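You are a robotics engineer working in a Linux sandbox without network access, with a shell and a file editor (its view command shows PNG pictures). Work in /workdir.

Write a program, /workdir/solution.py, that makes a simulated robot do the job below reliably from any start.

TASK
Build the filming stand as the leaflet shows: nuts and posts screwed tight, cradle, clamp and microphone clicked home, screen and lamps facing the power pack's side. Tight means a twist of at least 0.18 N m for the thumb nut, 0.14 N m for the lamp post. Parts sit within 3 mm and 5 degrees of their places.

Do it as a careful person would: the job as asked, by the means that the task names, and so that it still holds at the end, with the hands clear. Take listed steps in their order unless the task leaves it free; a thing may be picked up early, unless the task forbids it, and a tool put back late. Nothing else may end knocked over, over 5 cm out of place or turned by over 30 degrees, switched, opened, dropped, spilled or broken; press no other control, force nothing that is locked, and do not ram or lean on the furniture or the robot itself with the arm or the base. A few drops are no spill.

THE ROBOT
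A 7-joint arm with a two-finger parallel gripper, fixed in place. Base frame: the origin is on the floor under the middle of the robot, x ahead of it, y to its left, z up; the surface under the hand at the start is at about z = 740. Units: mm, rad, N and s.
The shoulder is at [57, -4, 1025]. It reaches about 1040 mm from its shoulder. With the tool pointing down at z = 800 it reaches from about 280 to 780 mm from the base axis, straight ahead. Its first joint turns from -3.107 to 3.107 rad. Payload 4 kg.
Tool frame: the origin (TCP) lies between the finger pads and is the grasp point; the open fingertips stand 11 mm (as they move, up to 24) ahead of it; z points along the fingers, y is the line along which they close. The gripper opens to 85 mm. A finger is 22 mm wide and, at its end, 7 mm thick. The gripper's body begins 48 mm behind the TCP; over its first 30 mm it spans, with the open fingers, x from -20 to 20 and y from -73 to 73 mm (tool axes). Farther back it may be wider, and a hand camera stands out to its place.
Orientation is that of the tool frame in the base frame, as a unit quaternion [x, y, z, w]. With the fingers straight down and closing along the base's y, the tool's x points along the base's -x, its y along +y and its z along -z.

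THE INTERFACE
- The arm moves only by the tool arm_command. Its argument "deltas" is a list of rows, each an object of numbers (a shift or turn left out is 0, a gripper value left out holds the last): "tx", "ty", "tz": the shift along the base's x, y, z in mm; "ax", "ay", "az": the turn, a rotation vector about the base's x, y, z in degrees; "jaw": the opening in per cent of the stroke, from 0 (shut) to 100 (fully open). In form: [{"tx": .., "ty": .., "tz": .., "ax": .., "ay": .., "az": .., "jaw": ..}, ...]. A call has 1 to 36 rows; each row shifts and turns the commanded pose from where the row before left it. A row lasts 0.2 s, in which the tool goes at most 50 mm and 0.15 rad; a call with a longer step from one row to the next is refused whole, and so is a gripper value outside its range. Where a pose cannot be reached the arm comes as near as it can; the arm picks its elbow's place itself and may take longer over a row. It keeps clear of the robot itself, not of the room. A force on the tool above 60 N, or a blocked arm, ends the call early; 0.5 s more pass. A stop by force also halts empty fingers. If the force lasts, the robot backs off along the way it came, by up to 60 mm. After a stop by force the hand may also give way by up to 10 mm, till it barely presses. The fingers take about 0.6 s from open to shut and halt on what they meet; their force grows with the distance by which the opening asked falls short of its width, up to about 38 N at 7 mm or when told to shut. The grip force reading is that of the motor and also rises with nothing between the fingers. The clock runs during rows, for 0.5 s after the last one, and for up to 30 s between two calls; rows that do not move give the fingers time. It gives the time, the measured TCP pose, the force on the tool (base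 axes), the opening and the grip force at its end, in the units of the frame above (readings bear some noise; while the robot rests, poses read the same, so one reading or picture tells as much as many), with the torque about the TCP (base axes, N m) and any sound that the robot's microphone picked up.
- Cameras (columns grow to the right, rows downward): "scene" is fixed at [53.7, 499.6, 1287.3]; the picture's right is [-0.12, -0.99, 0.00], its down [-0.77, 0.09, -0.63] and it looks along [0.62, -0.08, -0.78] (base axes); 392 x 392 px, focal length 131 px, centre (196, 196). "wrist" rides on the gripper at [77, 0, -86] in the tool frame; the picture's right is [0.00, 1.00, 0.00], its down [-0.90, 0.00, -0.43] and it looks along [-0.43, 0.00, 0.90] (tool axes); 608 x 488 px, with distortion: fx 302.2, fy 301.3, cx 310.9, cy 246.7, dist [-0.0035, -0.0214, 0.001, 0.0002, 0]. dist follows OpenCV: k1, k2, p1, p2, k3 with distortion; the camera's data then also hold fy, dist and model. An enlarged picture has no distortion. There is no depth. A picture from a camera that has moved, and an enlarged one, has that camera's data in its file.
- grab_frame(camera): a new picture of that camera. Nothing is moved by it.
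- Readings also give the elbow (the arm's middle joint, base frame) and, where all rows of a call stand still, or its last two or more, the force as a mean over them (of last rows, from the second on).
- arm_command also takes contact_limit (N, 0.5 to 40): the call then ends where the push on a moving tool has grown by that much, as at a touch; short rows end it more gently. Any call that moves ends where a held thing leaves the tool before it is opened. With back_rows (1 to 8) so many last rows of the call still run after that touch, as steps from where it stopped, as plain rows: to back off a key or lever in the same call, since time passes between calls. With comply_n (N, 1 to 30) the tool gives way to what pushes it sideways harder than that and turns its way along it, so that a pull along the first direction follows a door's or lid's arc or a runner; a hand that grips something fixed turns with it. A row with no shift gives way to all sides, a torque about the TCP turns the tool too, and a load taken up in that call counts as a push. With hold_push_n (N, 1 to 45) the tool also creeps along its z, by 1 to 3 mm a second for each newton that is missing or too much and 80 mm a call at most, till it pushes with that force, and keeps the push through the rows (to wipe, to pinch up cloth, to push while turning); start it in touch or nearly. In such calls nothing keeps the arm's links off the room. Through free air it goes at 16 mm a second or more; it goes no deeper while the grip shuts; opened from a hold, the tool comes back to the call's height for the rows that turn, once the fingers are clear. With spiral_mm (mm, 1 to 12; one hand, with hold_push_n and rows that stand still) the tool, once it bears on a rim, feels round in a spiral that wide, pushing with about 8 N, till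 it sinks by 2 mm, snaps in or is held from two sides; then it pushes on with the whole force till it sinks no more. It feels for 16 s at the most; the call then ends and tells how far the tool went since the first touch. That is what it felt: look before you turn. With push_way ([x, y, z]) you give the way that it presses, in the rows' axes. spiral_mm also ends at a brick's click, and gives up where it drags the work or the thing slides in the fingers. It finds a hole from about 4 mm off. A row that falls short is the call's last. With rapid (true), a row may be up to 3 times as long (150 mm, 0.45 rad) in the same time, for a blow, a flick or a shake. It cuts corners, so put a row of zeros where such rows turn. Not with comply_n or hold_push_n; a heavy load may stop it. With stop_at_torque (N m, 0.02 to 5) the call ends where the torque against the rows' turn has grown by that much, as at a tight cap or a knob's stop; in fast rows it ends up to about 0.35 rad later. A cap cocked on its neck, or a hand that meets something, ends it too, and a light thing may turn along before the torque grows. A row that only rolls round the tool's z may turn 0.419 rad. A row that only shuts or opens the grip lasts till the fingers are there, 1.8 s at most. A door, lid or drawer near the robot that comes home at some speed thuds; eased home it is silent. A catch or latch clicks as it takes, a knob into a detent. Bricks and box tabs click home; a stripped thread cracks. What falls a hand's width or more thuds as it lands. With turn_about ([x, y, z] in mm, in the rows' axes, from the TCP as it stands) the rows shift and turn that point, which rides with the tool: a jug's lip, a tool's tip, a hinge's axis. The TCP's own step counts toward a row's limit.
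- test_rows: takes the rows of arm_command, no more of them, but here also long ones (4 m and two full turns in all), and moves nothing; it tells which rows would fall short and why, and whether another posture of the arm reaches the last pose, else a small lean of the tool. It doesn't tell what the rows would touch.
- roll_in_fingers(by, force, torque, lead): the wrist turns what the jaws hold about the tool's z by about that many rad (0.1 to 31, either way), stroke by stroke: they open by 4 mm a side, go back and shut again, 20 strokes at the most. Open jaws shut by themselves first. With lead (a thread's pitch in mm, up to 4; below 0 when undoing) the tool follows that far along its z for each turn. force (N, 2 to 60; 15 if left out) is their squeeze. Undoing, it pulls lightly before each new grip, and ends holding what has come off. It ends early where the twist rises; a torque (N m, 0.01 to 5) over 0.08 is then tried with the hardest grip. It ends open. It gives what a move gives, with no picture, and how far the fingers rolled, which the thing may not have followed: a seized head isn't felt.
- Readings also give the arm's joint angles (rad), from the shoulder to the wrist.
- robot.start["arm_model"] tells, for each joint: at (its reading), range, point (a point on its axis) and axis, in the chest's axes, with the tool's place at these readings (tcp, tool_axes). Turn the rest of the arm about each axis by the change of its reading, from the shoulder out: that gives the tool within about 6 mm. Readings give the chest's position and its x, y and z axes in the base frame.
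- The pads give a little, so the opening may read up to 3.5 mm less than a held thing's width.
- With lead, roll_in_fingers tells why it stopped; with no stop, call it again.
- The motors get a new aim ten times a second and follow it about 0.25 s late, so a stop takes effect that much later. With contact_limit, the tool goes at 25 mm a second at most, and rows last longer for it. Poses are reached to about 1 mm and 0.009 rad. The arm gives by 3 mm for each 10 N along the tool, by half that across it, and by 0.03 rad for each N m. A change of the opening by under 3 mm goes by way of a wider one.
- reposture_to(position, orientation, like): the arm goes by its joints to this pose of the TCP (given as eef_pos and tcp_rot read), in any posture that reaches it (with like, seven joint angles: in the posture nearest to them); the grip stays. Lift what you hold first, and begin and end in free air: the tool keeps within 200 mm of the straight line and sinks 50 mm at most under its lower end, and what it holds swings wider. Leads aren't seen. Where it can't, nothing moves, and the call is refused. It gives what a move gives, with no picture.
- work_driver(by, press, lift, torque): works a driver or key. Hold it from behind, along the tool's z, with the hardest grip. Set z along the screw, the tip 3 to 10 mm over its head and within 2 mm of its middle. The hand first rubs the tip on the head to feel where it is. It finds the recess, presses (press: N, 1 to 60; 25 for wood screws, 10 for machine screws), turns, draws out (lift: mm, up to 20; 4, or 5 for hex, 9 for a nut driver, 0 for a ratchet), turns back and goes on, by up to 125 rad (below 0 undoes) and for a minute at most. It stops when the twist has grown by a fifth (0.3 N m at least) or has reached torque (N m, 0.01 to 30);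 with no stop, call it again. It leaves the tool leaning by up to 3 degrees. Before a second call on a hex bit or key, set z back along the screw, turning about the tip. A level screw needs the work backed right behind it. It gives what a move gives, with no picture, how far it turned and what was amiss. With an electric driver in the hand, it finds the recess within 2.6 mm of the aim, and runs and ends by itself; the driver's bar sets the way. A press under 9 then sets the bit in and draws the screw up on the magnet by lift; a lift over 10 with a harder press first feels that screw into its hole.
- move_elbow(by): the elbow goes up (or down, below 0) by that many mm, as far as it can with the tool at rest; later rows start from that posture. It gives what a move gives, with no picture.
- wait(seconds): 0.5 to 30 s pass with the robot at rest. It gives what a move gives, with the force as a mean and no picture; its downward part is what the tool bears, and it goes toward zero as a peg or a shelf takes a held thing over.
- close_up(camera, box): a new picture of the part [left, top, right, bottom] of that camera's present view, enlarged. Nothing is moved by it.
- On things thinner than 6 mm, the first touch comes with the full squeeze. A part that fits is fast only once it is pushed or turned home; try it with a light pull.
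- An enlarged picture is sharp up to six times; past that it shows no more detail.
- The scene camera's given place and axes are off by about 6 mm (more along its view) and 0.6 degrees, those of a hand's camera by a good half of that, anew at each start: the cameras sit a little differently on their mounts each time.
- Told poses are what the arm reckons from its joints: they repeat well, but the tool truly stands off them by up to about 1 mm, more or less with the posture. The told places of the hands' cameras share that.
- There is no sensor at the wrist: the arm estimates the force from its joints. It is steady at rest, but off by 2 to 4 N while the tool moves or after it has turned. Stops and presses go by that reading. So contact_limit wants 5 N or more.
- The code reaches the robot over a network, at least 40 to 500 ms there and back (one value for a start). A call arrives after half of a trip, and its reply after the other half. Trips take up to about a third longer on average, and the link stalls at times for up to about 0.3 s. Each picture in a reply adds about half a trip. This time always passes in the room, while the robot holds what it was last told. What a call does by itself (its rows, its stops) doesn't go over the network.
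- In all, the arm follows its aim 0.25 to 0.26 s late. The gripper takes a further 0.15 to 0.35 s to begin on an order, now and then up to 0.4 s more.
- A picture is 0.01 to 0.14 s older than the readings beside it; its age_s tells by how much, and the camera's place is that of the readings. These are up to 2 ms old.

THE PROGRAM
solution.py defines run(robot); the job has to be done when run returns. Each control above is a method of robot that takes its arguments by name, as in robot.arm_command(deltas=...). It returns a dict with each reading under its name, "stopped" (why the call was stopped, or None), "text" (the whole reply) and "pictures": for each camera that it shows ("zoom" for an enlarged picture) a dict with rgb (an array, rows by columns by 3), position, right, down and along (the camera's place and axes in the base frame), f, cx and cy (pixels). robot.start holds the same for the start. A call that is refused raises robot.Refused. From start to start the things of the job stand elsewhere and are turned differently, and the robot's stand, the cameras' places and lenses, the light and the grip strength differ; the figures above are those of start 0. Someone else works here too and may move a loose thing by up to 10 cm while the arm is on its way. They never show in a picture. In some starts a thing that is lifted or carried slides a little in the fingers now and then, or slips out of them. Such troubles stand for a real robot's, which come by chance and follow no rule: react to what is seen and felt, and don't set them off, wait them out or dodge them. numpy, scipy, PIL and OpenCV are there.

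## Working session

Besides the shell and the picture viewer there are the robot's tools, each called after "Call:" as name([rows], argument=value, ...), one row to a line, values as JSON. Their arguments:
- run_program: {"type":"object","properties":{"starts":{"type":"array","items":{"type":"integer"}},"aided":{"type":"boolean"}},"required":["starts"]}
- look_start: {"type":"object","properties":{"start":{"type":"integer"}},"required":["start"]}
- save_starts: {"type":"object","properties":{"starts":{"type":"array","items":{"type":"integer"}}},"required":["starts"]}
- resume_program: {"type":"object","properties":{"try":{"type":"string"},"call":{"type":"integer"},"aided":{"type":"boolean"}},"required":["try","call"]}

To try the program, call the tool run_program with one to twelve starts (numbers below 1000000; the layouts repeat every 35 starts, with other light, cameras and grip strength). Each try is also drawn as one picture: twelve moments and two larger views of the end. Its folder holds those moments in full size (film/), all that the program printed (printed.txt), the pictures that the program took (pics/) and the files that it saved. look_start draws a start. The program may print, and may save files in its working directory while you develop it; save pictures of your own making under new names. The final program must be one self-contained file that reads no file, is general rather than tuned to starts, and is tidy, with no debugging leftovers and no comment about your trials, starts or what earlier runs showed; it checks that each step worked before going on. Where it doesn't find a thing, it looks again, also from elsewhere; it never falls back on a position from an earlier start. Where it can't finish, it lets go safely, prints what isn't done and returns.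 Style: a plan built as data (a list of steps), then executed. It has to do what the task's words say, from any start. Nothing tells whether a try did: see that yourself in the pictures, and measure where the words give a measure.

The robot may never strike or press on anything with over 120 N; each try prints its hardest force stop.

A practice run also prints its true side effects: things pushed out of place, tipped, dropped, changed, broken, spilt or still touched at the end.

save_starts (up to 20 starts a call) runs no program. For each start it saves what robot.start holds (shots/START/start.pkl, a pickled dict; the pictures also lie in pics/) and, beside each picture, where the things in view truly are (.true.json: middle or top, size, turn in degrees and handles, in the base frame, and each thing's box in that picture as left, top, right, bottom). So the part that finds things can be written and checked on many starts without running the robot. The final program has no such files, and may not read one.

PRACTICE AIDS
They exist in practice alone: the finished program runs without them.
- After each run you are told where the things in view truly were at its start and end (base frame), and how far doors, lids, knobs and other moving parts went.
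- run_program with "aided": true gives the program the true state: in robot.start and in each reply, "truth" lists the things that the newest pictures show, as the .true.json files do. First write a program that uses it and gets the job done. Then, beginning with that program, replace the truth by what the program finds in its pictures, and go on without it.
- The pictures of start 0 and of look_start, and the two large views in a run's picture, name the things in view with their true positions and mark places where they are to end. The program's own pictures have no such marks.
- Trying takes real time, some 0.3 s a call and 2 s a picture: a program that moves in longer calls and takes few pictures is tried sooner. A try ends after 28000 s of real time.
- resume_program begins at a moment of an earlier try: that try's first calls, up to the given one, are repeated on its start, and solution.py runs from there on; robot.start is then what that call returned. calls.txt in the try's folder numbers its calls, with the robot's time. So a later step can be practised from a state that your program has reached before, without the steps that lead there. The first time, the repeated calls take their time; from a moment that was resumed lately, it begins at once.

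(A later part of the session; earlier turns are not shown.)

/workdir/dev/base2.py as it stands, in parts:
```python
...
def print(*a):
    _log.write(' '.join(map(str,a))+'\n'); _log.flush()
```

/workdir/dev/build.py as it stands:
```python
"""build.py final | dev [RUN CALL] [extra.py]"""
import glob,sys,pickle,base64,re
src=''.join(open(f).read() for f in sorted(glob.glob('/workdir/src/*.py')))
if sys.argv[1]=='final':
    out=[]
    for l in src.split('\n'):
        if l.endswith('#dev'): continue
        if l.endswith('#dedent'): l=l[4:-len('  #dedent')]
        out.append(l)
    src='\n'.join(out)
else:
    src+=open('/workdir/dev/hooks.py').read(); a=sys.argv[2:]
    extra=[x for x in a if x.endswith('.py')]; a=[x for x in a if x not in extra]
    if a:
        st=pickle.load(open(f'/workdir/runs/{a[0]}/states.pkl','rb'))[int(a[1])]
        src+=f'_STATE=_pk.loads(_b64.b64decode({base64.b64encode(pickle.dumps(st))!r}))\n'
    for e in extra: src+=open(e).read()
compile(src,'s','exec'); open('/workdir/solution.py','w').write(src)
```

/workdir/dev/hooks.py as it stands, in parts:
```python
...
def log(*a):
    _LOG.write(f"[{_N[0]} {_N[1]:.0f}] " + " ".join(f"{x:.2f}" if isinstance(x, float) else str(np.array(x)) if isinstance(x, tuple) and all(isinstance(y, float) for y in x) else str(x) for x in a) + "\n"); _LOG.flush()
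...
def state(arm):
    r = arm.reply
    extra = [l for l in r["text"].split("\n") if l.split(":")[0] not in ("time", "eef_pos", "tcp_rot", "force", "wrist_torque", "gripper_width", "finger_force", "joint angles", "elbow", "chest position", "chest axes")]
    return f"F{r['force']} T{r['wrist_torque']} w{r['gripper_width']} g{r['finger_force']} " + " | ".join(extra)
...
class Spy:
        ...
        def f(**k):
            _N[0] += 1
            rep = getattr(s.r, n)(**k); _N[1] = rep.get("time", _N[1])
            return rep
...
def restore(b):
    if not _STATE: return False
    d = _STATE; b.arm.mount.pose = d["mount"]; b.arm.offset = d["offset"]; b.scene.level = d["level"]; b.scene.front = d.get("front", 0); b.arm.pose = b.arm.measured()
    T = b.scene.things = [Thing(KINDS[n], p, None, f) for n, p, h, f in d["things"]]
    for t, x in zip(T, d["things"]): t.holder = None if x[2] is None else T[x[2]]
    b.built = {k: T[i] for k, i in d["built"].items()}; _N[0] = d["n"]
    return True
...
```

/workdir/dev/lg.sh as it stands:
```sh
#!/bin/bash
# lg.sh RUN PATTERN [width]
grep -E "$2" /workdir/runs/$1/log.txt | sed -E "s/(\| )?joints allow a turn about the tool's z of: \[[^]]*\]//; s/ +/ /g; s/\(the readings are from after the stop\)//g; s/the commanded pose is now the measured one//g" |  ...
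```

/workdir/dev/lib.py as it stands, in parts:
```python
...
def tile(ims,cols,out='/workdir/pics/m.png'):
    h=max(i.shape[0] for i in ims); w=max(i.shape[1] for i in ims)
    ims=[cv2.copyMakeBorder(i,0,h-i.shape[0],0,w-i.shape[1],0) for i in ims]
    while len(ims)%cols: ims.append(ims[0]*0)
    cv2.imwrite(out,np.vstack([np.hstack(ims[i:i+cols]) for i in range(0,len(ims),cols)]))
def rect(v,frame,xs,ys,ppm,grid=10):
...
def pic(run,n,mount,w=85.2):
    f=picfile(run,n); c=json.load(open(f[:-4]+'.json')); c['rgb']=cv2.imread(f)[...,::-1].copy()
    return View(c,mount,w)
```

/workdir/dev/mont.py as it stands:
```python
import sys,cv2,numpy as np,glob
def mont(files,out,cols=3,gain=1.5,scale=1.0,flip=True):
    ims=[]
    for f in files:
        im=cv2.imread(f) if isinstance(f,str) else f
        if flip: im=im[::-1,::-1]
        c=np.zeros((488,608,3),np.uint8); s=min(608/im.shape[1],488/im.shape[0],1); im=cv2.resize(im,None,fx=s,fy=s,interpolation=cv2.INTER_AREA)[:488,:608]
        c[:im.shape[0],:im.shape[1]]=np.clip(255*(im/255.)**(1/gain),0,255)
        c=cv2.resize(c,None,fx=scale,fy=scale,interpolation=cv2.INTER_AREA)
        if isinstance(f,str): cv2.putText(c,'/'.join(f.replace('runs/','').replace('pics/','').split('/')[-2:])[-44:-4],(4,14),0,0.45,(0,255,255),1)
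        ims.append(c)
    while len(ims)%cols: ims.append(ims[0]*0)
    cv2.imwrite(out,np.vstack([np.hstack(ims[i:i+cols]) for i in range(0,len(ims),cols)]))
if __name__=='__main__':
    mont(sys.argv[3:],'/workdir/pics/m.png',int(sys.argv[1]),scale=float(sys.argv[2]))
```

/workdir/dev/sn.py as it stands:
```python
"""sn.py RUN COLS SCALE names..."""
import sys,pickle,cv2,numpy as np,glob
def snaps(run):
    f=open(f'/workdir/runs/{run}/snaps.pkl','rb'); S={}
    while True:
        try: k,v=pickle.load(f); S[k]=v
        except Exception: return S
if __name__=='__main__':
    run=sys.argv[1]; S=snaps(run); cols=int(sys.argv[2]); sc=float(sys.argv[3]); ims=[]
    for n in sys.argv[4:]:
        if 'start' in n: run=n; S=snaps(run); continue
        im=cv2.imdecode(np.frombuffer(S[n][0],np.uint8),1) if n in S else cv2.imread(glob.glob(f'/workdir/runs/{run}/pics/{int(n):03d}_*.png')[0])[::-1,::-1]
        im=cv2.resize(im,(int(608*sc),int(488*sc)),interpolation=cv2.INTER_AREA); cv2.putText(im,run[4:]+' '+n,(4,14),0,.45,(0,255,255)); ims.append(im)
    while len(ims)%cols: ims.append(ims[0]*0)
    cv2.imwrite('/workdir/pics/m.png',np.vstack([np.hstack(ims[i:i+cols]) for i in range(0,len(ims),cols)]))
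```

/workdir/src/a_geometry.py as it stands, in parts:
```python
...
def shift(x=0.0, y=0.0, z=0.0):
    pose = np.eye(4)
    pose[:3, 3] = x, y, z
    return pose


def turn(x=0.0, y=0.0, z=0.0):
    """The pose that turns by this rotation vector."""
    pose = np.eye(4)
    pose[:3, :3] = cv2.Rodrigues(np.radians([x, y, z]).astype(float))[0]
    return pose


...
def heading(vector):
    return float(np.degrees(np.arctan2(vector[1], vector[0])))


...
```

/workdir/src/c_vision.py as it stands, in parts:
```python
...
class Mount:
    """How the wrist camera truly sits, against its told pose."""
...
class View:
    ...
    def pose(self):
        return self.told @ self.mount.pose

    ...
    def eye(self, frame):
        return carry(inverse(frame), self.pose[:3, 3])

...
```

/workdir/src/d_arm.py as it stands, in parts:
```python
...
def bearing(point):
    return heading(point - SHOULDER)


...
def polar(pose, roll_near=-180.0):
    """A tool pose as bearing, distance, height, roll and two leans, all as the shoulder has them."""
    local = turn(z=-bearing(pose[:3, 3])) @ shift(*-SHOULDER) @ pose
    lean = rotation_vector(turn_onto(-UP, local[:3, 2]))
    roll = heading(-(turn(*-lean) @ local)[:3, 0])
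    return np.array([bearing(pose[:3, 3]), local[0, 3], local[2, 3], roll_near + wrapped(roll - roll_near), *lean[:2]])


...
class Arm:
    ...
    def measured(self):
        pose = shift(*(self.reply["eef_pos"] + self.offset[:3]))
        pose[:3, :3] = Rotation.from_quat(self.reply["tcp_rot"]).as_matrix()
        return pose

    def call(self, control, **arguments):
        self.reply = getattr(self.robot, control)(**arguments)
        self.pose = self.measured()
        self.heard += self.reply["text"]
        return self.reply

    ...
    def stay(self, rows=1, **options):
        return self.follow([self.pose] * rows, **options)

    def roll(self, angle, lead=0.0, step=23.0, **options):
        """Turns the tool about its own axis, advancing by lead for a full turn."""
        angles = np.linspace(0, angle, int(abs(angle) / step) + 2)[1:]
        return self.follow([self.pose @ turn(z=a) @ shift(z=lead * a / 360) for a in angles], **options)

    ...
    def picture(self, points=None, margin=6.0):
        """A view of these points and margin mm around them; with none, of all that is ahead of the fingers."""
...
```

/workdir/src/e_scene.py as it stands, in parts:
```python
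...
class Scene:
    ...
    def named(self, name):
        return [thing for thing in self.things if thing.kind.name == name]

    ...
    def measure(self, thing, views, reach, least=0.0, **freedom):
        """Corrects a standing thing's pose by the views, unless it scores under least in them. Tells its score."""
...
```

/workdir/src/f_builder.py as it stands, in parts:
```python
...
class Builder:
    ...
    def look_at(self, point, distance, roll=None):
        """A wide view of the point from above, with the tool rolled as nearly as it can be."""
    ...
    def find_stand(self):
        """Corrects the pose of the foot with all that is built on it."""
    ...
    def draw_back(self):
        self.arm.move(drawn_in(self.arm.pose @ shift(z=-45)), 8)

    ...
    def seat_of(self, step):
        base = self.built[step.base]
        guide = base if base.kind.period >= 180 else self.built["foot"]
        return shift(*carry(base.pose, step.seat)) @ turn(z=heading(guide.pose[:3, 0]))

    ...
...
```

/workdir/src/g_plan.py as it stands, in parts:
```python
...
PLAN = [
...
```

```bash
        entry = np.arange(step.depth + 3, max(step.depth - 6, step.thread + 3), -1.5)
        self.lower(goal, [*entry, *np.arange(entry[-1] - 3, step.thread + 3, -4), *(step.thread + np.arange(3, -5, -1.5))])
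        for _ in range(2):
            if not home():
                arm.stay(8, hold_push_n=22 if step.click else 9, spiral_mm=3, push_way=[0, 0, -1])
                log("  spiral", difference(arm.measured() @ self.in_hand, goal), state(arm))  #dev
                self.feel_part()
        if not home():
            raise Trouble(f"the {step.kind} did not go in")

    def screw(self, step):
        arm, goal = self.arm, self.goal_of(step)
        for _ in range(3):
            reply = arm.call("roll_in_fingers", by=20, force=20, torque=1.5 * step.twist, lead=1.25)
            log("  rolled", self.height_over(goal), state(arm))  #dev
            if reply["stopped"]:
                break

    def check(self, step, part):
        """Makes sure by a look that the part sits at its seat."""
        seat = part.pose
        score = self.scene.measure(part, [self.arm.picture(part.corners, 15)], 3, spin=2)
        miss = difference(part.pose, seat)
        log("  check", step.name, score, miss)  #dev
        part.pose = seat

    def attempt(self, step, first):
        if not self.held:
            self.take(step)
        part = self.held
        self.aim(step, first)
        self.insert(step)
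        if step.thread:
            self.screw(step)
        part.holder = self.built[step.base]
        self.let_go(self.goal_of(step))
        self.check(step, part)
        part.fitted = True
        self.built[step.name] = part

    def recover(self, step):
        """Gets the hand into free air and looks for what may have changed."""
        arm, part = self.arm, self.held
        place = arm.pose[:3, 3]
        if part and arm.opening < 0.55 * self.grasp.grip.width:
            self.held = None
            self.scene.forget(part)
            self.draw_back()
            self.seek(part.kind, place)
        elif part:
            self.lift(step.depth + 10)
            self.find_stand()
        else:
            self.draw_back()

    def carry_out(self, step):
        log("STEP", step.name)  #dev
        for count in range(6):
            try:
                if count:
                    self.recover(step)
                return self.attempt(step, count == 0)
            except Trouble as trouble:
                log("TROUBLE", trouble)  #dev
                last = trouble
        raise last
E
cat > src/g_plan.py <<'E'


# ---------------------------------------------------------------- the leaflet's steps

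SIDES = (("left", -1), ("right", 1))
PLAN = [
    Step("remote", "remote", "foot", (55, -36, 14), 5),
    Step("power pack", "power pack", "foot", (-30, -36, 14), 6),
    *[Step(f"{side} spacer", "spacer", "foot", (94 * sign, 28, 14), 58) for side, sign in SIDES],
    Step("cross bar", "cross bar", "foot", (0, 28, 49), 23),
    *[Step(f"{side} thumb nut", "thumb nut", "foot", (94 * sign, 28, 57), 15, thread=7.5, twist=0.18)
      for side, sign in SIDES],
    *[Step(f"{side} lamp post", "lamp post", "cross bar", (148 * sign, 0, 8), 9, thread=3.5, twist=0.14)
      for side, sign in SIDES],
    Step("cradle", "cradle", "cross bar", (0, 0, 8), 7, click=True),
    *[Step(f"{side} lamp", "lamp", f"{side} lamp post", (0, 0, 45), 11) for side, _ in SIDES],
    *[Step(f"{side} filter", "filter", f"{side} lamp", (0, -15.3, 4), 40) for side, _ in SIDES],
    Step("phone", "phone", "cradle", (0, 0, 5), 40),
    Step("clamp", "clamp", "cradle", (0, 0, 62), 8, click=True),
    Step("microphone", "microphone", "clamp", (0, 0, 15), 9, click=True),
    Step("windscreen", "windscreen", "microphone", (0, 0, 22), 18),
]


def run(robot):
    robot = Spy(robot)  #dev
    builder = Builder(robot)
    try:
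        if not restore(builder):  #dev
            builder.arm.unfold()  #dedent
            builder.find_foot()  #dedent
            builder.survey()  #dedent
        for step in PLAN:
            if step.name in builder.built: continue  #dev
            save(builder)  #dev
            builder.carry_out(step)
        save(builder)  #dev
    except (Trouble, robot.Refused) as trouble:
        print(f"Not done: {', '.join(step.name for step in PLAN if step.name not in builder.built)} ({trouble})")
E
sed -i 's/^from dataclasses import dataclass, field/from contextlib import suppress\nfrom dataclasses import dataclass/' src/a_geometry.py
cat > dev/x_screw.py <<'E'

def _screw(self, step):
    arm, goal, w = self.arm, self.goal_of(step), self.grasp.grip.width
    def st(n, s): log("  X", n, bool(s), round(self.height_over(goal), 2), round(polar(arm.measured())[3]), state(arm), "real", round(_tm.time() - _T0))
    for k in range(12):
        room = polar(arm.pose)[3] + 335
        try:
            s = arm.roll(room, lead=1.2, stop_at_torque=0.1)
        except arm.robot.Refused as e:
            log("  X refused", e); s = arm.roll(room, stop_at_torque=0.1, hold_push_n=5)
        st("fwd", s)
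        if s and self.height_over(goal) < 2.5: break
        arm.stay(opening=w + 8)
        s = arm.roll(-30 * int((-25 - polar(arm.pose)[3]) / 30)); st("back", s)
        arm.stay(opening=0); st("shut", 0)
    for tq in ((0.2, 0.3, 0.45, 0.7, 1.0) if step.kind == "thumb nut" else ()):
        r = arm.call("roll_in_fingers", by=3, force=30, torque=tq, lead=1.2); st(f"rif {tq}", r["stopped"])
    if step.kind != "thumb nut":
        arm.stay(opening=w + 8); arm.roll(-30 * int((-60 - polar(arm.pose)[3]) / 30)); arm.stay(opening=0); st("shut", 0)
        for k in range(16):
            st("ramp", arm.roll(3 if k < 8 else 10))
Builder.screw = _screw
_restore = restore
def restore(b):
    _restore(b); b.arm.mount.pose = nudge([-4.68, -2.16, -5.66, .05, .01, .36]); dz = 739.1 - b.scene.level; b.scene.level = 739.1; b.scene.front = -45.1
    foot = b.built["foot"]; foot.pose = shift(412.5, 326.3, 739.1) @ turn(z=-45.1)
    for t in b.scene.things:
        if not t.fitted: t.pose = shift(z=dz) @ t.pose
    for s in PLAN0:
        if s.name in b.built: b.built[s.name].pose = b.seat_of(s); b.built[s.name].holder = foot
    return True
PLAN0 = PLAN; PLAN = [PLAN[5], PLAN[7]]
E
python3 - <<'E'
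s=open('/workdir/dev/hooks.py').read()
s=s.replace("level=b.scene.level,","level=b.scene.level, front=b.scene.front,").replace('b.scene.level = d["level"];','b.scene.level = d["level"]; b.scene.front = d.get("front", 0);')
open('/workdir/dev/hooks.py','w').write(s)
E
python3 dev/build.py dev 010_start7 136 dev/x_screw.py && python3 -c "
exec(open('dev/lib.py').read())
for k in KINDS.values():
    if k.grips: print(k.name,[(round(float(s[2,2]),2),round(float(s[2,3]),1)) for s in k.stances])"
```

```text
remote [(1.0, 0.0), (-0.0, 14.8), (-1.0, 14.9)]
power pack [(1.0, 0.0), (0.0, 14.9), (0.0, 39.9), (-1.0, 23.9)]
spacer [(1.0, 0.0), (-0.0, 10.9), (-1.0, 34.9)]
cross bar [(1.0, 0.0), (0.0, 15.0), (-1.0, 17.0)]
thumb nut [(1.0, 0.0), (0.0, 13.4), (-1.0, 15.0)]
lamp post [(1.0, 0.0), (0.0, 11.1)]
cradle [(1.0, 7.0), (-0.06, 11.3), (-0.09, 69.2), (-1.0, 45.0)]
lamp [(1.0, 0.0), (0.0, 13.0), (0.0, 28.0), (0.0, 19.6), (0.0, 28.0), (-1.0, 47.9)]
phone [(1.0, 0.0), (0.0, 4.0), (-0.0, 4.0), (-1.0, 56.8)]
filter [(0.0, 1.1)]
clamp [(1.0, 8.0), (0.0, 8.7), (-1.0, 15.1)]
microphone [(-0.0, 9.3), (-1.0, 40.0)]
windscreen [(1.0, 0.0), (-0.0, 14.8), (-1.0, 31.2)]
```

```bash
cd /workdir && cat >> dev/x_screw.py <<'E'
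_save = save
def save(b):
    _save(b)
    if len(_ST) == 1:
        for name in ("phone", "filter", "lamp"):
            part = b.scene.named(name)[0]; across = heading(part.pose[:3, 1]) - bearing(part.middle); V = []
            for side in (0, 180):
                b.look_at(part.middle, 85, across + side); V.append(b.arm.picture(part.corners, 10))
            b.scene.measure(part, V, 3, 0.3, rise=1, tilt=1)
E
python3 dev/build.py dev 010_start7 136 dev/x_screw.py
```

```text
(no output)
```

Call:
resume_program(try="010_start7", call=136)

```text
start 7: the program ran to its end; ended at 534 s after 110 calls; force stops 0; side effects: none; picture: runs/011_start7/film.png
truly, at the start (base frame, mm): cross bar middle [503.0, 419.0, 759.0], turned -45.0 degrees; spacer tube middle [90.0, 588.0, 757.0], turned 36.0 degrees; video lamp middle [301.0, 234.0, 764.0], turned -156.0 degrees; warm filter middle [653.0, 183.0, 775.0], turned -13.0 degrees; spacer tube middle [187.0, 334.0, 757.0], turned -90.0 degrees; video lamp middle [529.0, 132.0, 764.0], turned -11.0 degrees; warm filter middle [735.0, 165.0, 775.0], turned -13.0 degrees; filming phone middle [313.0, 652.0, 774.0], turned -50.0 degrees; foam windscreen middle [84.0, 383.0, 755.0], turned 55.0 degrees; power pack middle [603.0, 56.0, 752.0], turned 178.0 degrees; shutter remote middle [625.0, 397.0, 747.0], turned 152.0 degrees; thumb nut middle [94.0, 443.0, 747.0], turned 32.0 degrees; lamp post middle [267.0, 318.0, 768.0], turned 110.0 degrees; thumb nut middle [99.0, 515.0, 747.0], turned -47.0 degrees; lamp post middle [398.0, 105.0, 768.0], turned -6.0 degrees; phone cradle middle [243.0, 563.0, 771.0], turned -43.0 degrees
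truly, at the end (base frame, mm): cross bar middle [430.0, 347.0, 797.0], turned 135.0 degrees; spacer tube middle [498.0, 280.0, 771.0], turned -27.0 degrees; video lamp middle [301.0, 234.0, 764.0], turned -156.0 degrees; warm filter middle [653.0, 183.0, 775.0], turned -13.0 degrees; spacer tube middle [365.0, 413.0, 771.0], turned -95.0 degrees; video lamp middle [529.0, 132.0, 764.0], turned -11.0 degrees; filming phone middle [313.0, 652.0, 774.0], turned -50.0 degrees; foam windscreen middle [84.0, 383.0, 755.0], turned 55.0 degrees; power pack middle [365.0, 322.0, 766.0], turned -45.0 degrees; shutter remote middle [424.0, 263.0, 761.0], turned 157.0 degrees; thumb nut middle [365.0, 413.0, 804.0], turned -11.0 degrees; lamp post middle [267.0, 318.0, 768.0], turned 110.0 degrees; thumb nut middle [99.0, 515.0, 747.0], turned -47.0 degrees; lamp post middle [326.0, 451.0, 826.0], turned 7.0 degrees; phone cradle middle [243.0, 563.0, 771.0], turned -43.0 degrees; top clamp middle [394.0, 185.0, 751.0], turned 17.0 degrees
```

```bash
cd /workdir; dev/lg.sh 011_start7 "STEP|TROUBLE|lowered|spiral|X (fwd|rif|ramp|refused)|check|  shut" 210; dev/lg.sh 011_start7 "measure" 150 | head -3; python3 dev/mont.py 3 0.8 $(ls runs/011_start7/pics/*zoom.png | sed -n '2p;4p;6p;8p;10p;12p')
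```

```text
[154 278] STEP left thumb nut
[161 292] shut [-0.41 -0.6 0.24 0.04 -0.41 0.21] F[0.3, -0.3, 1.8] T[-0.01, 0.06, -0.05] w28.0 g26.9 mean force: [0.3, -0.73, 1.39] 
[168 302] lowered True [-0.11 0.63 8.3 0.11 0.08 0.06] F[0.5, -0.4, -1.6] T[0.07, 0.04, 0.09] w28.0 g27.0 | stopped in row 11: the force on the tool changed by as much as was asked; the commanded pose now lies 
[169 306] X fwd False 7.81 -335 F[0.0, -4.1, 0.5] T[-0.02, 0.17, -0.09] w28.0 g26.8 real 325
[173 318] X fwd False 6.01 -335 F[-4.1, -3.0, -0.2] T[0.49, -0.71, -0.04] w26.0 g26.4 real 343
[177 331] X fwd False 4.81 -335 F[-2.5, -5.0, 1.0] T[0.43, -0.53, 0.04] w27.6 g27.0 real 359
[181 343] X fwd False 3.41 -335 F[-1.5, -4.1, -0.2] T[0.39, -0.56, -0.12] w27.6 g26.9 real 378
[185 355] X fwd False 2.11 -335 F[-2.9, -4.5, 1.6] T[0.26, -0.46, -0.14] w26.0 g26.6 real 401
[189 363] X fwd True 1.80 -58 F[-2.3, -0.4, 1.0] T[-0.13, -0.14, 0.07] w26.0 g26.7 | stopped in row 3: the torque grew by the amount asked;  real 412
[190 372] X rif 0.2 False 2.00 -229 F[-3.0, -2.9, 0.2] T[0.56, -0.92, -0.12] w39.2 g0.2 mean force: [-2.92, -2.52, -0.71] | fingers rolled: 3.002 | strokes: 2 real 433
[191 390] X rif 0.3 False 1.81 -281 F[-3.4, -1.8, -0.3] T[0.47, -0.91, 0.05] w39.6 g0.2 mean force: [-3.17, -1.53, -0.37] | fingers rolled: 3.002 | strokes: 3 real 465
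[192 408] X rif 0.45 False 1.62 -333 F[-2.1, -1.8, 0.0] T[0.33, -0.65, 0.12] w41.6 g0.1 mean force: [-2.19, -1.71, 0.42] | fingers rolled: 3.002 | strokes: 3 real 496
[193 434] X rif 0.7 False 1.31 -265 F[-3.9, -2.1, 0.5] T[0.47, -1.01, -0.08] w42.0 g0.0 mean force: [-3.53, -2.27, 0.75] | fingers rolled: 3.002 | strokes: 3 real 537
[194 453] X rif 1.0 False 1.22 -317 F[-2.6, -0.9, 0.0] T[0.24, -0.69, -0.03] w41.6 g0.1 mean force: [-2.48, -1.82, 1.12] | fingers rolled: 3.002 | strokes: 3 real 561
[197 456] check left thumb nut 0.54 [-0. 1.1 -0. -0. 0. 1.69]
[197 456] STEP left lamp post
[204 471] shut [-0.43 -0.36 0.54 0.12 -0.11 0.72] F[2.2, 0.9, 1.1] T[0.0, 0.27, 0.02] w22.0 g26.8 mean force: [2.04, 0.63, 1.07] 
[211 482] lowered True [-0.23 0.36 3.78 0.11 0.17 -0.16] F[1.3, -1.0, 0.4] T[0.14, 0.14, -0.04] w22.0 g26.9 | stopped in row 10: the force on the tool changed by as much as was asked; the commanded pose now lie
[212 484] X fwd True 3.58 -222 F[-1.5, -0.1, 0.7] T[0.12, -0.2, 0.05] w22.0 g27.2 | stopped in row 3: the torque grew by the amount asked;  real 601
[216 494] X fwd False 2.78 -335 F[-1.4, -3.3, 0.8] T[0.47, -0.43, -0.14] w22.0 g27.0 real 617
[220 506] X fwd False 1.38 -335 F[-3.4, -3.8, -0.7] T[0.55, -0.79, -0.09] w22.0 g27.3 real 639
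[224 515] X fwd True 0.88 -53 F[0.9, -0.5, 0.7] T[0.1, -0.09, 0.07] w22.0 g26.6 | stopped in row 2: the torque grew by the amount asked;  real 651
[228 519] X ramp False 0.98 -56 F[0.4, -0.8, 0.1] T[0.09, -0.28, 0.05] w22.0 g27.1 real 656
[229 519] X ramp False 0.98 -59 F[1.6, -0.1, 0.9] T[0.01, -0.02, 0.1] w22.0 g26.9 real 658
[230 520] X ramp False 0.98 -62 F[-0.4, -0.2, 0.1] T[0.13, -0.1, 0.11] w22.0 g26.6 real 659
[231 521] X ramp False 0.88 -65 F[0.0, -0.3, 0.8] T[0.17, -0.26, 0.06] w22.0 g27.3 real 661
[232 522] X ramp False 0.88 -68 F[0.5, 0.0, 0.2] T[0.09, -0.08, 0.14] w22.0 g26.6 real 662
[233 522] X ramp False 0.88 -71 F[-2.1, -0.3, 0.8] T[0.01, -0.44, -0.02] w22.0 g27.2 real 664
[234 523] X ramp False 0.88 -74 F[-0.3, -1.6, -0.1] T[0.28, -0.39, 0.09] w22.0 g26.5 real 665
[235 524] X ramp False 0.88 -77 F[0.2, 0.3, 0.5] T[0.08, -0.09, 0.11] w22.0 g27.2 real 667
[236 525] X ramp False 0.88 -87 F[-1.1, -0.5, 0.3] T[0.07, -0.34, -0.03] w22.0 g27.0 real 669
[237 526] X ramp False 0.88 -97 F[-1.3, -2.4, 2.2] T[0.01, -0.47, 0.09] w22.0 g27.4 real 671
[238 526] X ramp False 0.78 -107 F[-1.1, -2.9, 0.7] T[0.16, -0.44, 0.03] w22.0 g26.0 real 672
[239 527] X ramp False 0.78 -117 F[-0.8, -2.1, -0.4] T[0.16, -0.4, 0.02] w22.0 g27.2 real 674
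[240 528] X ramp False 0.78 -127 F[-0.4, -4.4, 1.1] T[0.29, -0.2, -0.06] w22.0 g26.7 real 676
[241 529] X ramp False 0.68 -137 F[-2.0, -4.4, 1.7] T[0.4, -0.37, 0.19] w22.0 g27.0 real 677
[242 529] X ramp False 0.68 -147 F[-3.0, -4.9, 1.5] T[0.53, -0.54, -0.09] w22.0 g26.2 real 679
[243 530] X ramp False 0.78 -157 F[-3.1, -4.4, 0.7] T[0.37, -0.59, 0.02] w22.0 g26.8 real 681
[246 534] check left lamp post 0.83 [-0.09 -0.73 0. 0. -0. -2.35]
[142 258] measure phone 2 [-0.62 -0.27 -0.12 -0.77 0.99 -0.07] 0.83 [0.9 0.7] v142a
[148 269] measure filter 2 [0.3 0.4 0.65 0.12 0. 0.08] 0.86 [0.89 0.76] v148a
[154 278] measure lamp 2 [-0.03 0.55 0.36 0.04 -0.28 -0.5 ] 0.64 [0.82 1. ] v154a
```

View /workdir/pics/m.png

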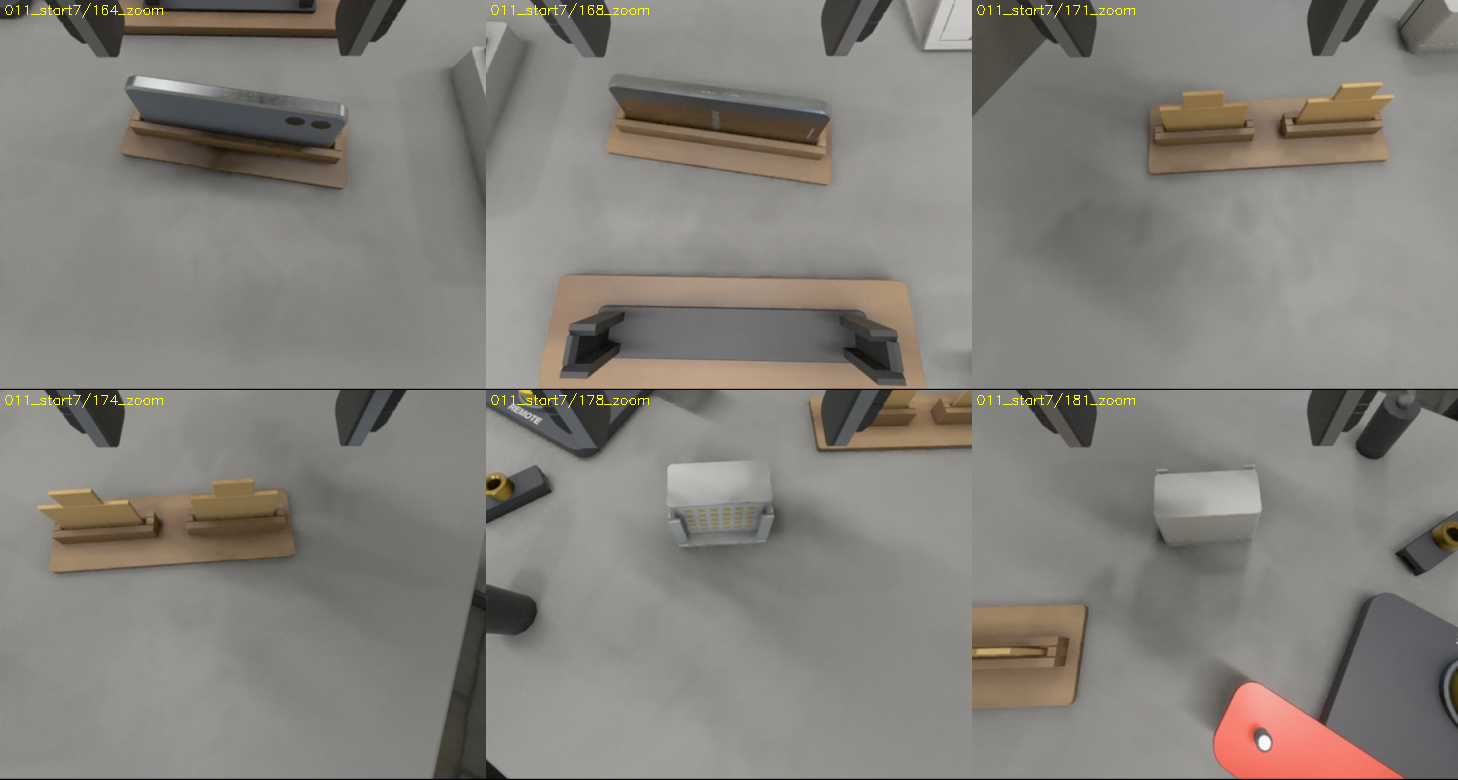

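```bash
cd /workdir && grep -E "lowered" runs/011_start7/log.txt | head -1 | cut -c130-; dev/lg.sh 011_start7 "X (back|shut)" 130 | head -8
```

```text
turn about the tool's z of: [4.014, -3.84] | stopped in row 11: the force on the tool changed by as much as was asked; the commanded pose now lies on the row's line, as far along as the tool got
[171 312] X back False 8.11 -35 F[1.8, 1.4, 0.6] T[-0.4, 0.63, -0.03] w34.8 g0.2 real 331
[172 314] X shut False 7.11 -35 F[3.0, 0.1, 0.6] T[-0.35, 0.68, -0.1] w26.8 g26.7 mean force: [2.35, 0.32, 0.73] real 333
[175 324] X back False 5.91 -35 F[-0.8, -0.2, 0.8] T[0.08, -0.16, 0.0] w35.2 g0.0 real 349
[176 326] X shut False 6.01 -35 F[-0.4, -1.6, -0.8] T[-0.17, -0.04, 0.04] w27.6 g26.9 mean force: [-0.67, -0.78, -0.44] real 350
[179 336] X back False 4.62 -35 F[-0.3, -0.3, 1.1] T[0.02, -0.12, 0.17] w34.4 g0.0 real 365
[180 338] X shut False 4.31 -35 F[-0.3, -0.4, 1.3] T[0.01, -0.15, 0.04] w28.0 g26.6 mean force: [-0.64, -0.17, 1.4] real 367
[183 349] X back False 2.81 -35 F[-0.3, -1.2, -0.2] T[0.16, -0.2, 0.12] w34.8 g0.0 real 385
[184 350] X shut False 3.11 -35 F[1.4, -2.5, -0.5] T[-0.03, 0.09, 0.06] w26.0 g27.0 mean force: [0.56, -1.5, -0.26] real 387
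```

```bash
cd /workdir && sed -n '192,196p' runs/011_start7/calls.txt; cat > dev/x_screw2.py <<'E'

def run(robot):
    robot = Spy(robot); b = Builder(robot); restore(b); arm = b.arm; _N[0] = 194
    arm.call("wait", seconds=0.5)
    def tq(n=3): return [arm.call("wait", seconds=0.5)["wrist_torque"][2] for _ in range(n)]
    def st(n, s=None): log("  X", n, round(polar(arm.measured())[3]), round(arm.measured()[2, 3], 1), state(arm))
    log("  X rest", tq(6))
    arm.roll(-270); arm.stay(opening=0); log("  X rest", tq(6))
    high = 0
    for k in range(40):
        arm.roll(6); t = arm.reply["wrist_torque"][2]; h = "heard" in arm.reply["text"]
        if h: st("heard")
        T = tq(2); log("  X ramp", round(polar(arm.measured())[3], 1), t, T, arm.opening)
        high += np.mean(T) > 0.25 or high > 0
        if high >= 12 or polar(arm.measured())[3] < -330: break
    arm.stay(opening=38); log("  X open", tq(3)); b.draw_back()
    nut = b.scene.named("thumb nut")[0]; nut.pose = b.seat_of(PLAN[5]); nut.fitted = True
    b.find_stand()
    def screw(step):
        for by, t in ((14, 0.25), (9, 0.25), (2, 0.25), (2, 0.35), (2, 0.45), (2, 0.6), (1, 0.9)):
            arm.call("roll_in_fingers", by=by, force=30, torque=t, lead=1.25); st(f"rif {t} real {_tm.time() - _T0:.0f}")
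    b.screw = screw
    b.carry_out(PLAN[7])
E
python3 dev/build.py dev 011_start7 136 dev/x_screw2.py
```

```text
192 407.8 s roll_in_fingers
193 434.4 s roll_in_fingers
194 452.6 s roll_in_fingers
195 454.5 s arm_command
196 456.3 s arm_command
```

Call:
resume_program(try="011_start7", call=194)

```text
start 7: the program ran to its end; ended at 721 s after 87 calls; force stops 0; side effects: none; picture: runs/012_start7/film.png
truly, at the start (base frame, mm): cross bar middle [503.0, 419.0, 759.0], turned -45.0 degrees; spacer tube middle [90.0, 588.0, 757.0], turned 36.0 degrees; video lamp middle [301.0, 234.0, 764.0], turned -156.0 degrees; warm filter middle [653.0, 183.0, 775.0], turned -13.0 degrees; spacer tube middle [187.0, 334.0, 757.0], turned -90.0 degrees; video lamp middle [529.0, 132.0, 764.0], turned -11.0 degrees; warm filter middle [735.0, 165.0, 775.0], turned -13.0 degrees; filming phone middle [313.0, 652.0, 774.0], turned -50.0 degrees; foam windscreen middle [84.0, 383.0, 755.0], turned 55.0 degrees; power pack middle [603.0, 56.0, 752.0], turned 178.0 degrees; shutter remote middle [625.0, 397.0, 747.0], turned 152.0 degrees; thumb nut middle [94.0, 443.0, 747.0], turned 32.0 degrees; lamp post middle [267.0, 318.0, 768.0], turned 110.0 degrees; thumb nut middle [99.0, 515.0, 747.0], turned -47.0 degrees; lamp post middle [398.0, 105.0, 768.0], turned -6.0 degrees; phone cradle middle [243.0, 563.0, 771.0], turned -43.0 degrees
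truly, at the end (base frame, mm): cross bar middle [430.0, 347.0, 797.0], turned 135.0 degrees; spacer tube middle [498.0, 280.0, 771.0], turned -27.0 degrees; video lamp middle [301.0, 234.0, 764.0], turned -156.0 degrees; spacer tube middle [365.0, 413.0, 771.0], turned -95.0 degrees; video lamp middle [529.0, 132.0, 764.0], turned -11.0 degrees; filming phone middle [313.0, 652.0, 774.0], turned -50.0 degrees; foam windscreen middle [84.0, 383.0, 755.0], turned 55.0 degrees; power pack middle [365.0, 322.0, 766.0], turned -45.0 degrees; shutter remote middle [424.0, 263.0, 761.0], turned 157.0 degrees; thumb nut middle [365.0, 413.0, 804.0], turned -13.0 degrees; lamp post middle [267.0, 318.0, 768.0], turned 110.0 degrees; thumb nut middle [99.0, 515.0, 747.0], turned -47.0 degrees; lamp post middle [326.0, 451.0, 825.0], turned 45.0 degrees; phone cradle middle [243.0, 563.0, 771.0], turned -43.0 degrees; top clamp middle [394.0, 185.0, 751.0], turned 17.0 degrees; microphone middle [163.0, 469.0, 769.0], turned -63.0 degrees
```

```bash
cd /workdir; dev/lg.sh 012_start7 "STEP|TROUBLE|lowered|spiral|X |check|measure foot" 260; cat runs/012_start7/printed.txt | tail -5
```

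```text
[201 460] X rest [-0.03, -0.05, -0.04, -0.04, -0.09, -0.1]
[209 473] X rest [0.3, 0.37, 0.26, 0.33, 0.27, 0.27]
[212 476] X ramp -53.10 0.37 [0.22, 0.25] 27.20
[215 478] X ramp -58.90 0.43 [0.39, 0.3] 27.60
[218 481] X ramp -65.20 0.17 [0.08, 0.02] 28.00
[221 484] X ramp -71.40 0.16 [0.05, 0.1] 28.00
[224 487] X ramp -77.30 0.07 [0.04, 0.08] 27.60
[227 490] X ramp -83.50 -0.02 [-0.09, -0.06] 26.80
[230 493] X ramp -89.20 0.21 [0.2, -0.02] 26.00
[233 496] X ramp -95.00 0.35 [0.29, 0.31] 26.80
[236 499] X ramp -100.90 0.37 [0.14, 0.01] 27.60
[239 502] X ramp -107.10 0.24 [0.2, 0.14] 28.00
[242 505] X ramp -113.20 0.08 [-0.03, -0.1] 28.00
[245 508] X ramp -119.20 -0.19 [-0.14, -0.11] 27.60
[248 511] X ramp -125.50 -0.04 [-0.09, -0.15] 27.20
[252 517] X open [0.03, 0.07, 0.05]
[257 525] measure foot 2 [ 0.16 0.44 0. -0. 0. -0.03] 0.69 [0.75 0.66] v257a
[257 525] STEP left lamp post
[271 547] lowered True [-0.02 0.2 3.73 -0.05 0.1 0.02] F[-1.3, -0.5, -0.1] T[0.22, -0.2, -0.08] w22.0 g26.5 | stopped in row 10: the force on the tool changed by as much as was asked; the commanded pose now lies on the row's line, as far along as the tool got
[272 608] X rif 0.25 real 549 -262 843.90 F[-1.1, -1.2, 0.1] T[0.22, -0.24, -0.1] w34.0 g0.1 mean force: [-1.6, -1.06, -0.12] | fingers rolled: 13.998 | strokes: 6
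[273 637] X rif 0.25 real 594 -301 842.60 F[-1.9, 0.7, 1.1] T[0.0, -0.3, -0.11] w34.0 g0.1 mean force: [-1.68, 0.31, 0.54] | fingers rolled: 4.573 | strokes: 4 | stopped: the twist at the wrist rose to the torque asked for
[274 649] X rif 0.25 real 612 -303 842.70 F[-1.5, -1.5, 0.0] T[0.26, -0.26, -0.07] w33.2 g0.1 mean force: [-1.36, -1.68, 0.26] | fingers rolled: 0.017 | strokes: 2 | stopped: the twist at the wrist rose to the torque asked for
[275 662] X rif 0.35 real 633 -332 843.10 F[-1.3, -0.8, -0.5] T[0.09, -0.18, 0.01] w34.0 g0.2 mean force: [-1.13, -0.45, -0.48] | fingers rolled: 0.384 | strokes: 2 | stopped: the twist at the wrist rose to the torque asked for
[276 687] X rif 0.45 real 671 -324 844.10 F[-0.2, 0.4, -0.2] T[-0.05, 0.09, -0.13] w33.2 g0.1 mean force: [0.17, 0.7, 0.16] | fingers rolled: 2.007 | strokes: 3
[277 704] X rif 0.6 real 698 -18 843.50 F[0.4, 0.6, 0.7] T[-0.13, 0.39, -0.03] w33.6 g0.1 mean force: [-0.32, 0.13, 0.97] | fingers rolled: 2.007 | strokes: 2
[278 718] X rif 0.9 real 718 -15 843.70 F[0.7, -1.1, 0.0] T[0.05, 0.34, -0.06] w34.8 g0.2 mean force: [-0.14, -1.29, -0.17] | fingers rolled: 0.995 | strokes: 1
[281 721] check left lamp post 0.87 [ 0.59 1.04 0. -0. 0. 0.35]
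```

```bash
cd /workdir && export OMP_NUM_THREADS=1 OPENBLAS_NUM_THREADS=1; cat > dev/t17.py <<'E'
exec(open('/workdir/dev/lib.py').read())
from sn import snaps
S=snaps('011_start7'); m=Mount(); m.pose=S['v142a'][2]; p=S['v142a'][1]
ims=[]
for n in (139,142):
    v=pic('011_start7',n,m); f=p if v.eye(p)[1]<0 else p@turn(z=180)
    ims.append(rect(v,f@shift(y=-4)@turn(x=90),(-65,65),(0,62),4,10))
k=[n for n in S if S[n][4]==['thumb nut']]; print(k)
for n in ('v160a',):
    v=pic('011_start7',int(n[1:-1]),m); ims.append(rect(v,S[n][1]@shift(z=14.9),(-18,18),(-18,18),7,50))
tile(ims,3)
E
python3 dev/t17.py
```

```text
['v156a', 'v156c', 'v158a', 'v158b', 'v160a', 'v164a', 'v166a', 'v197a']
```

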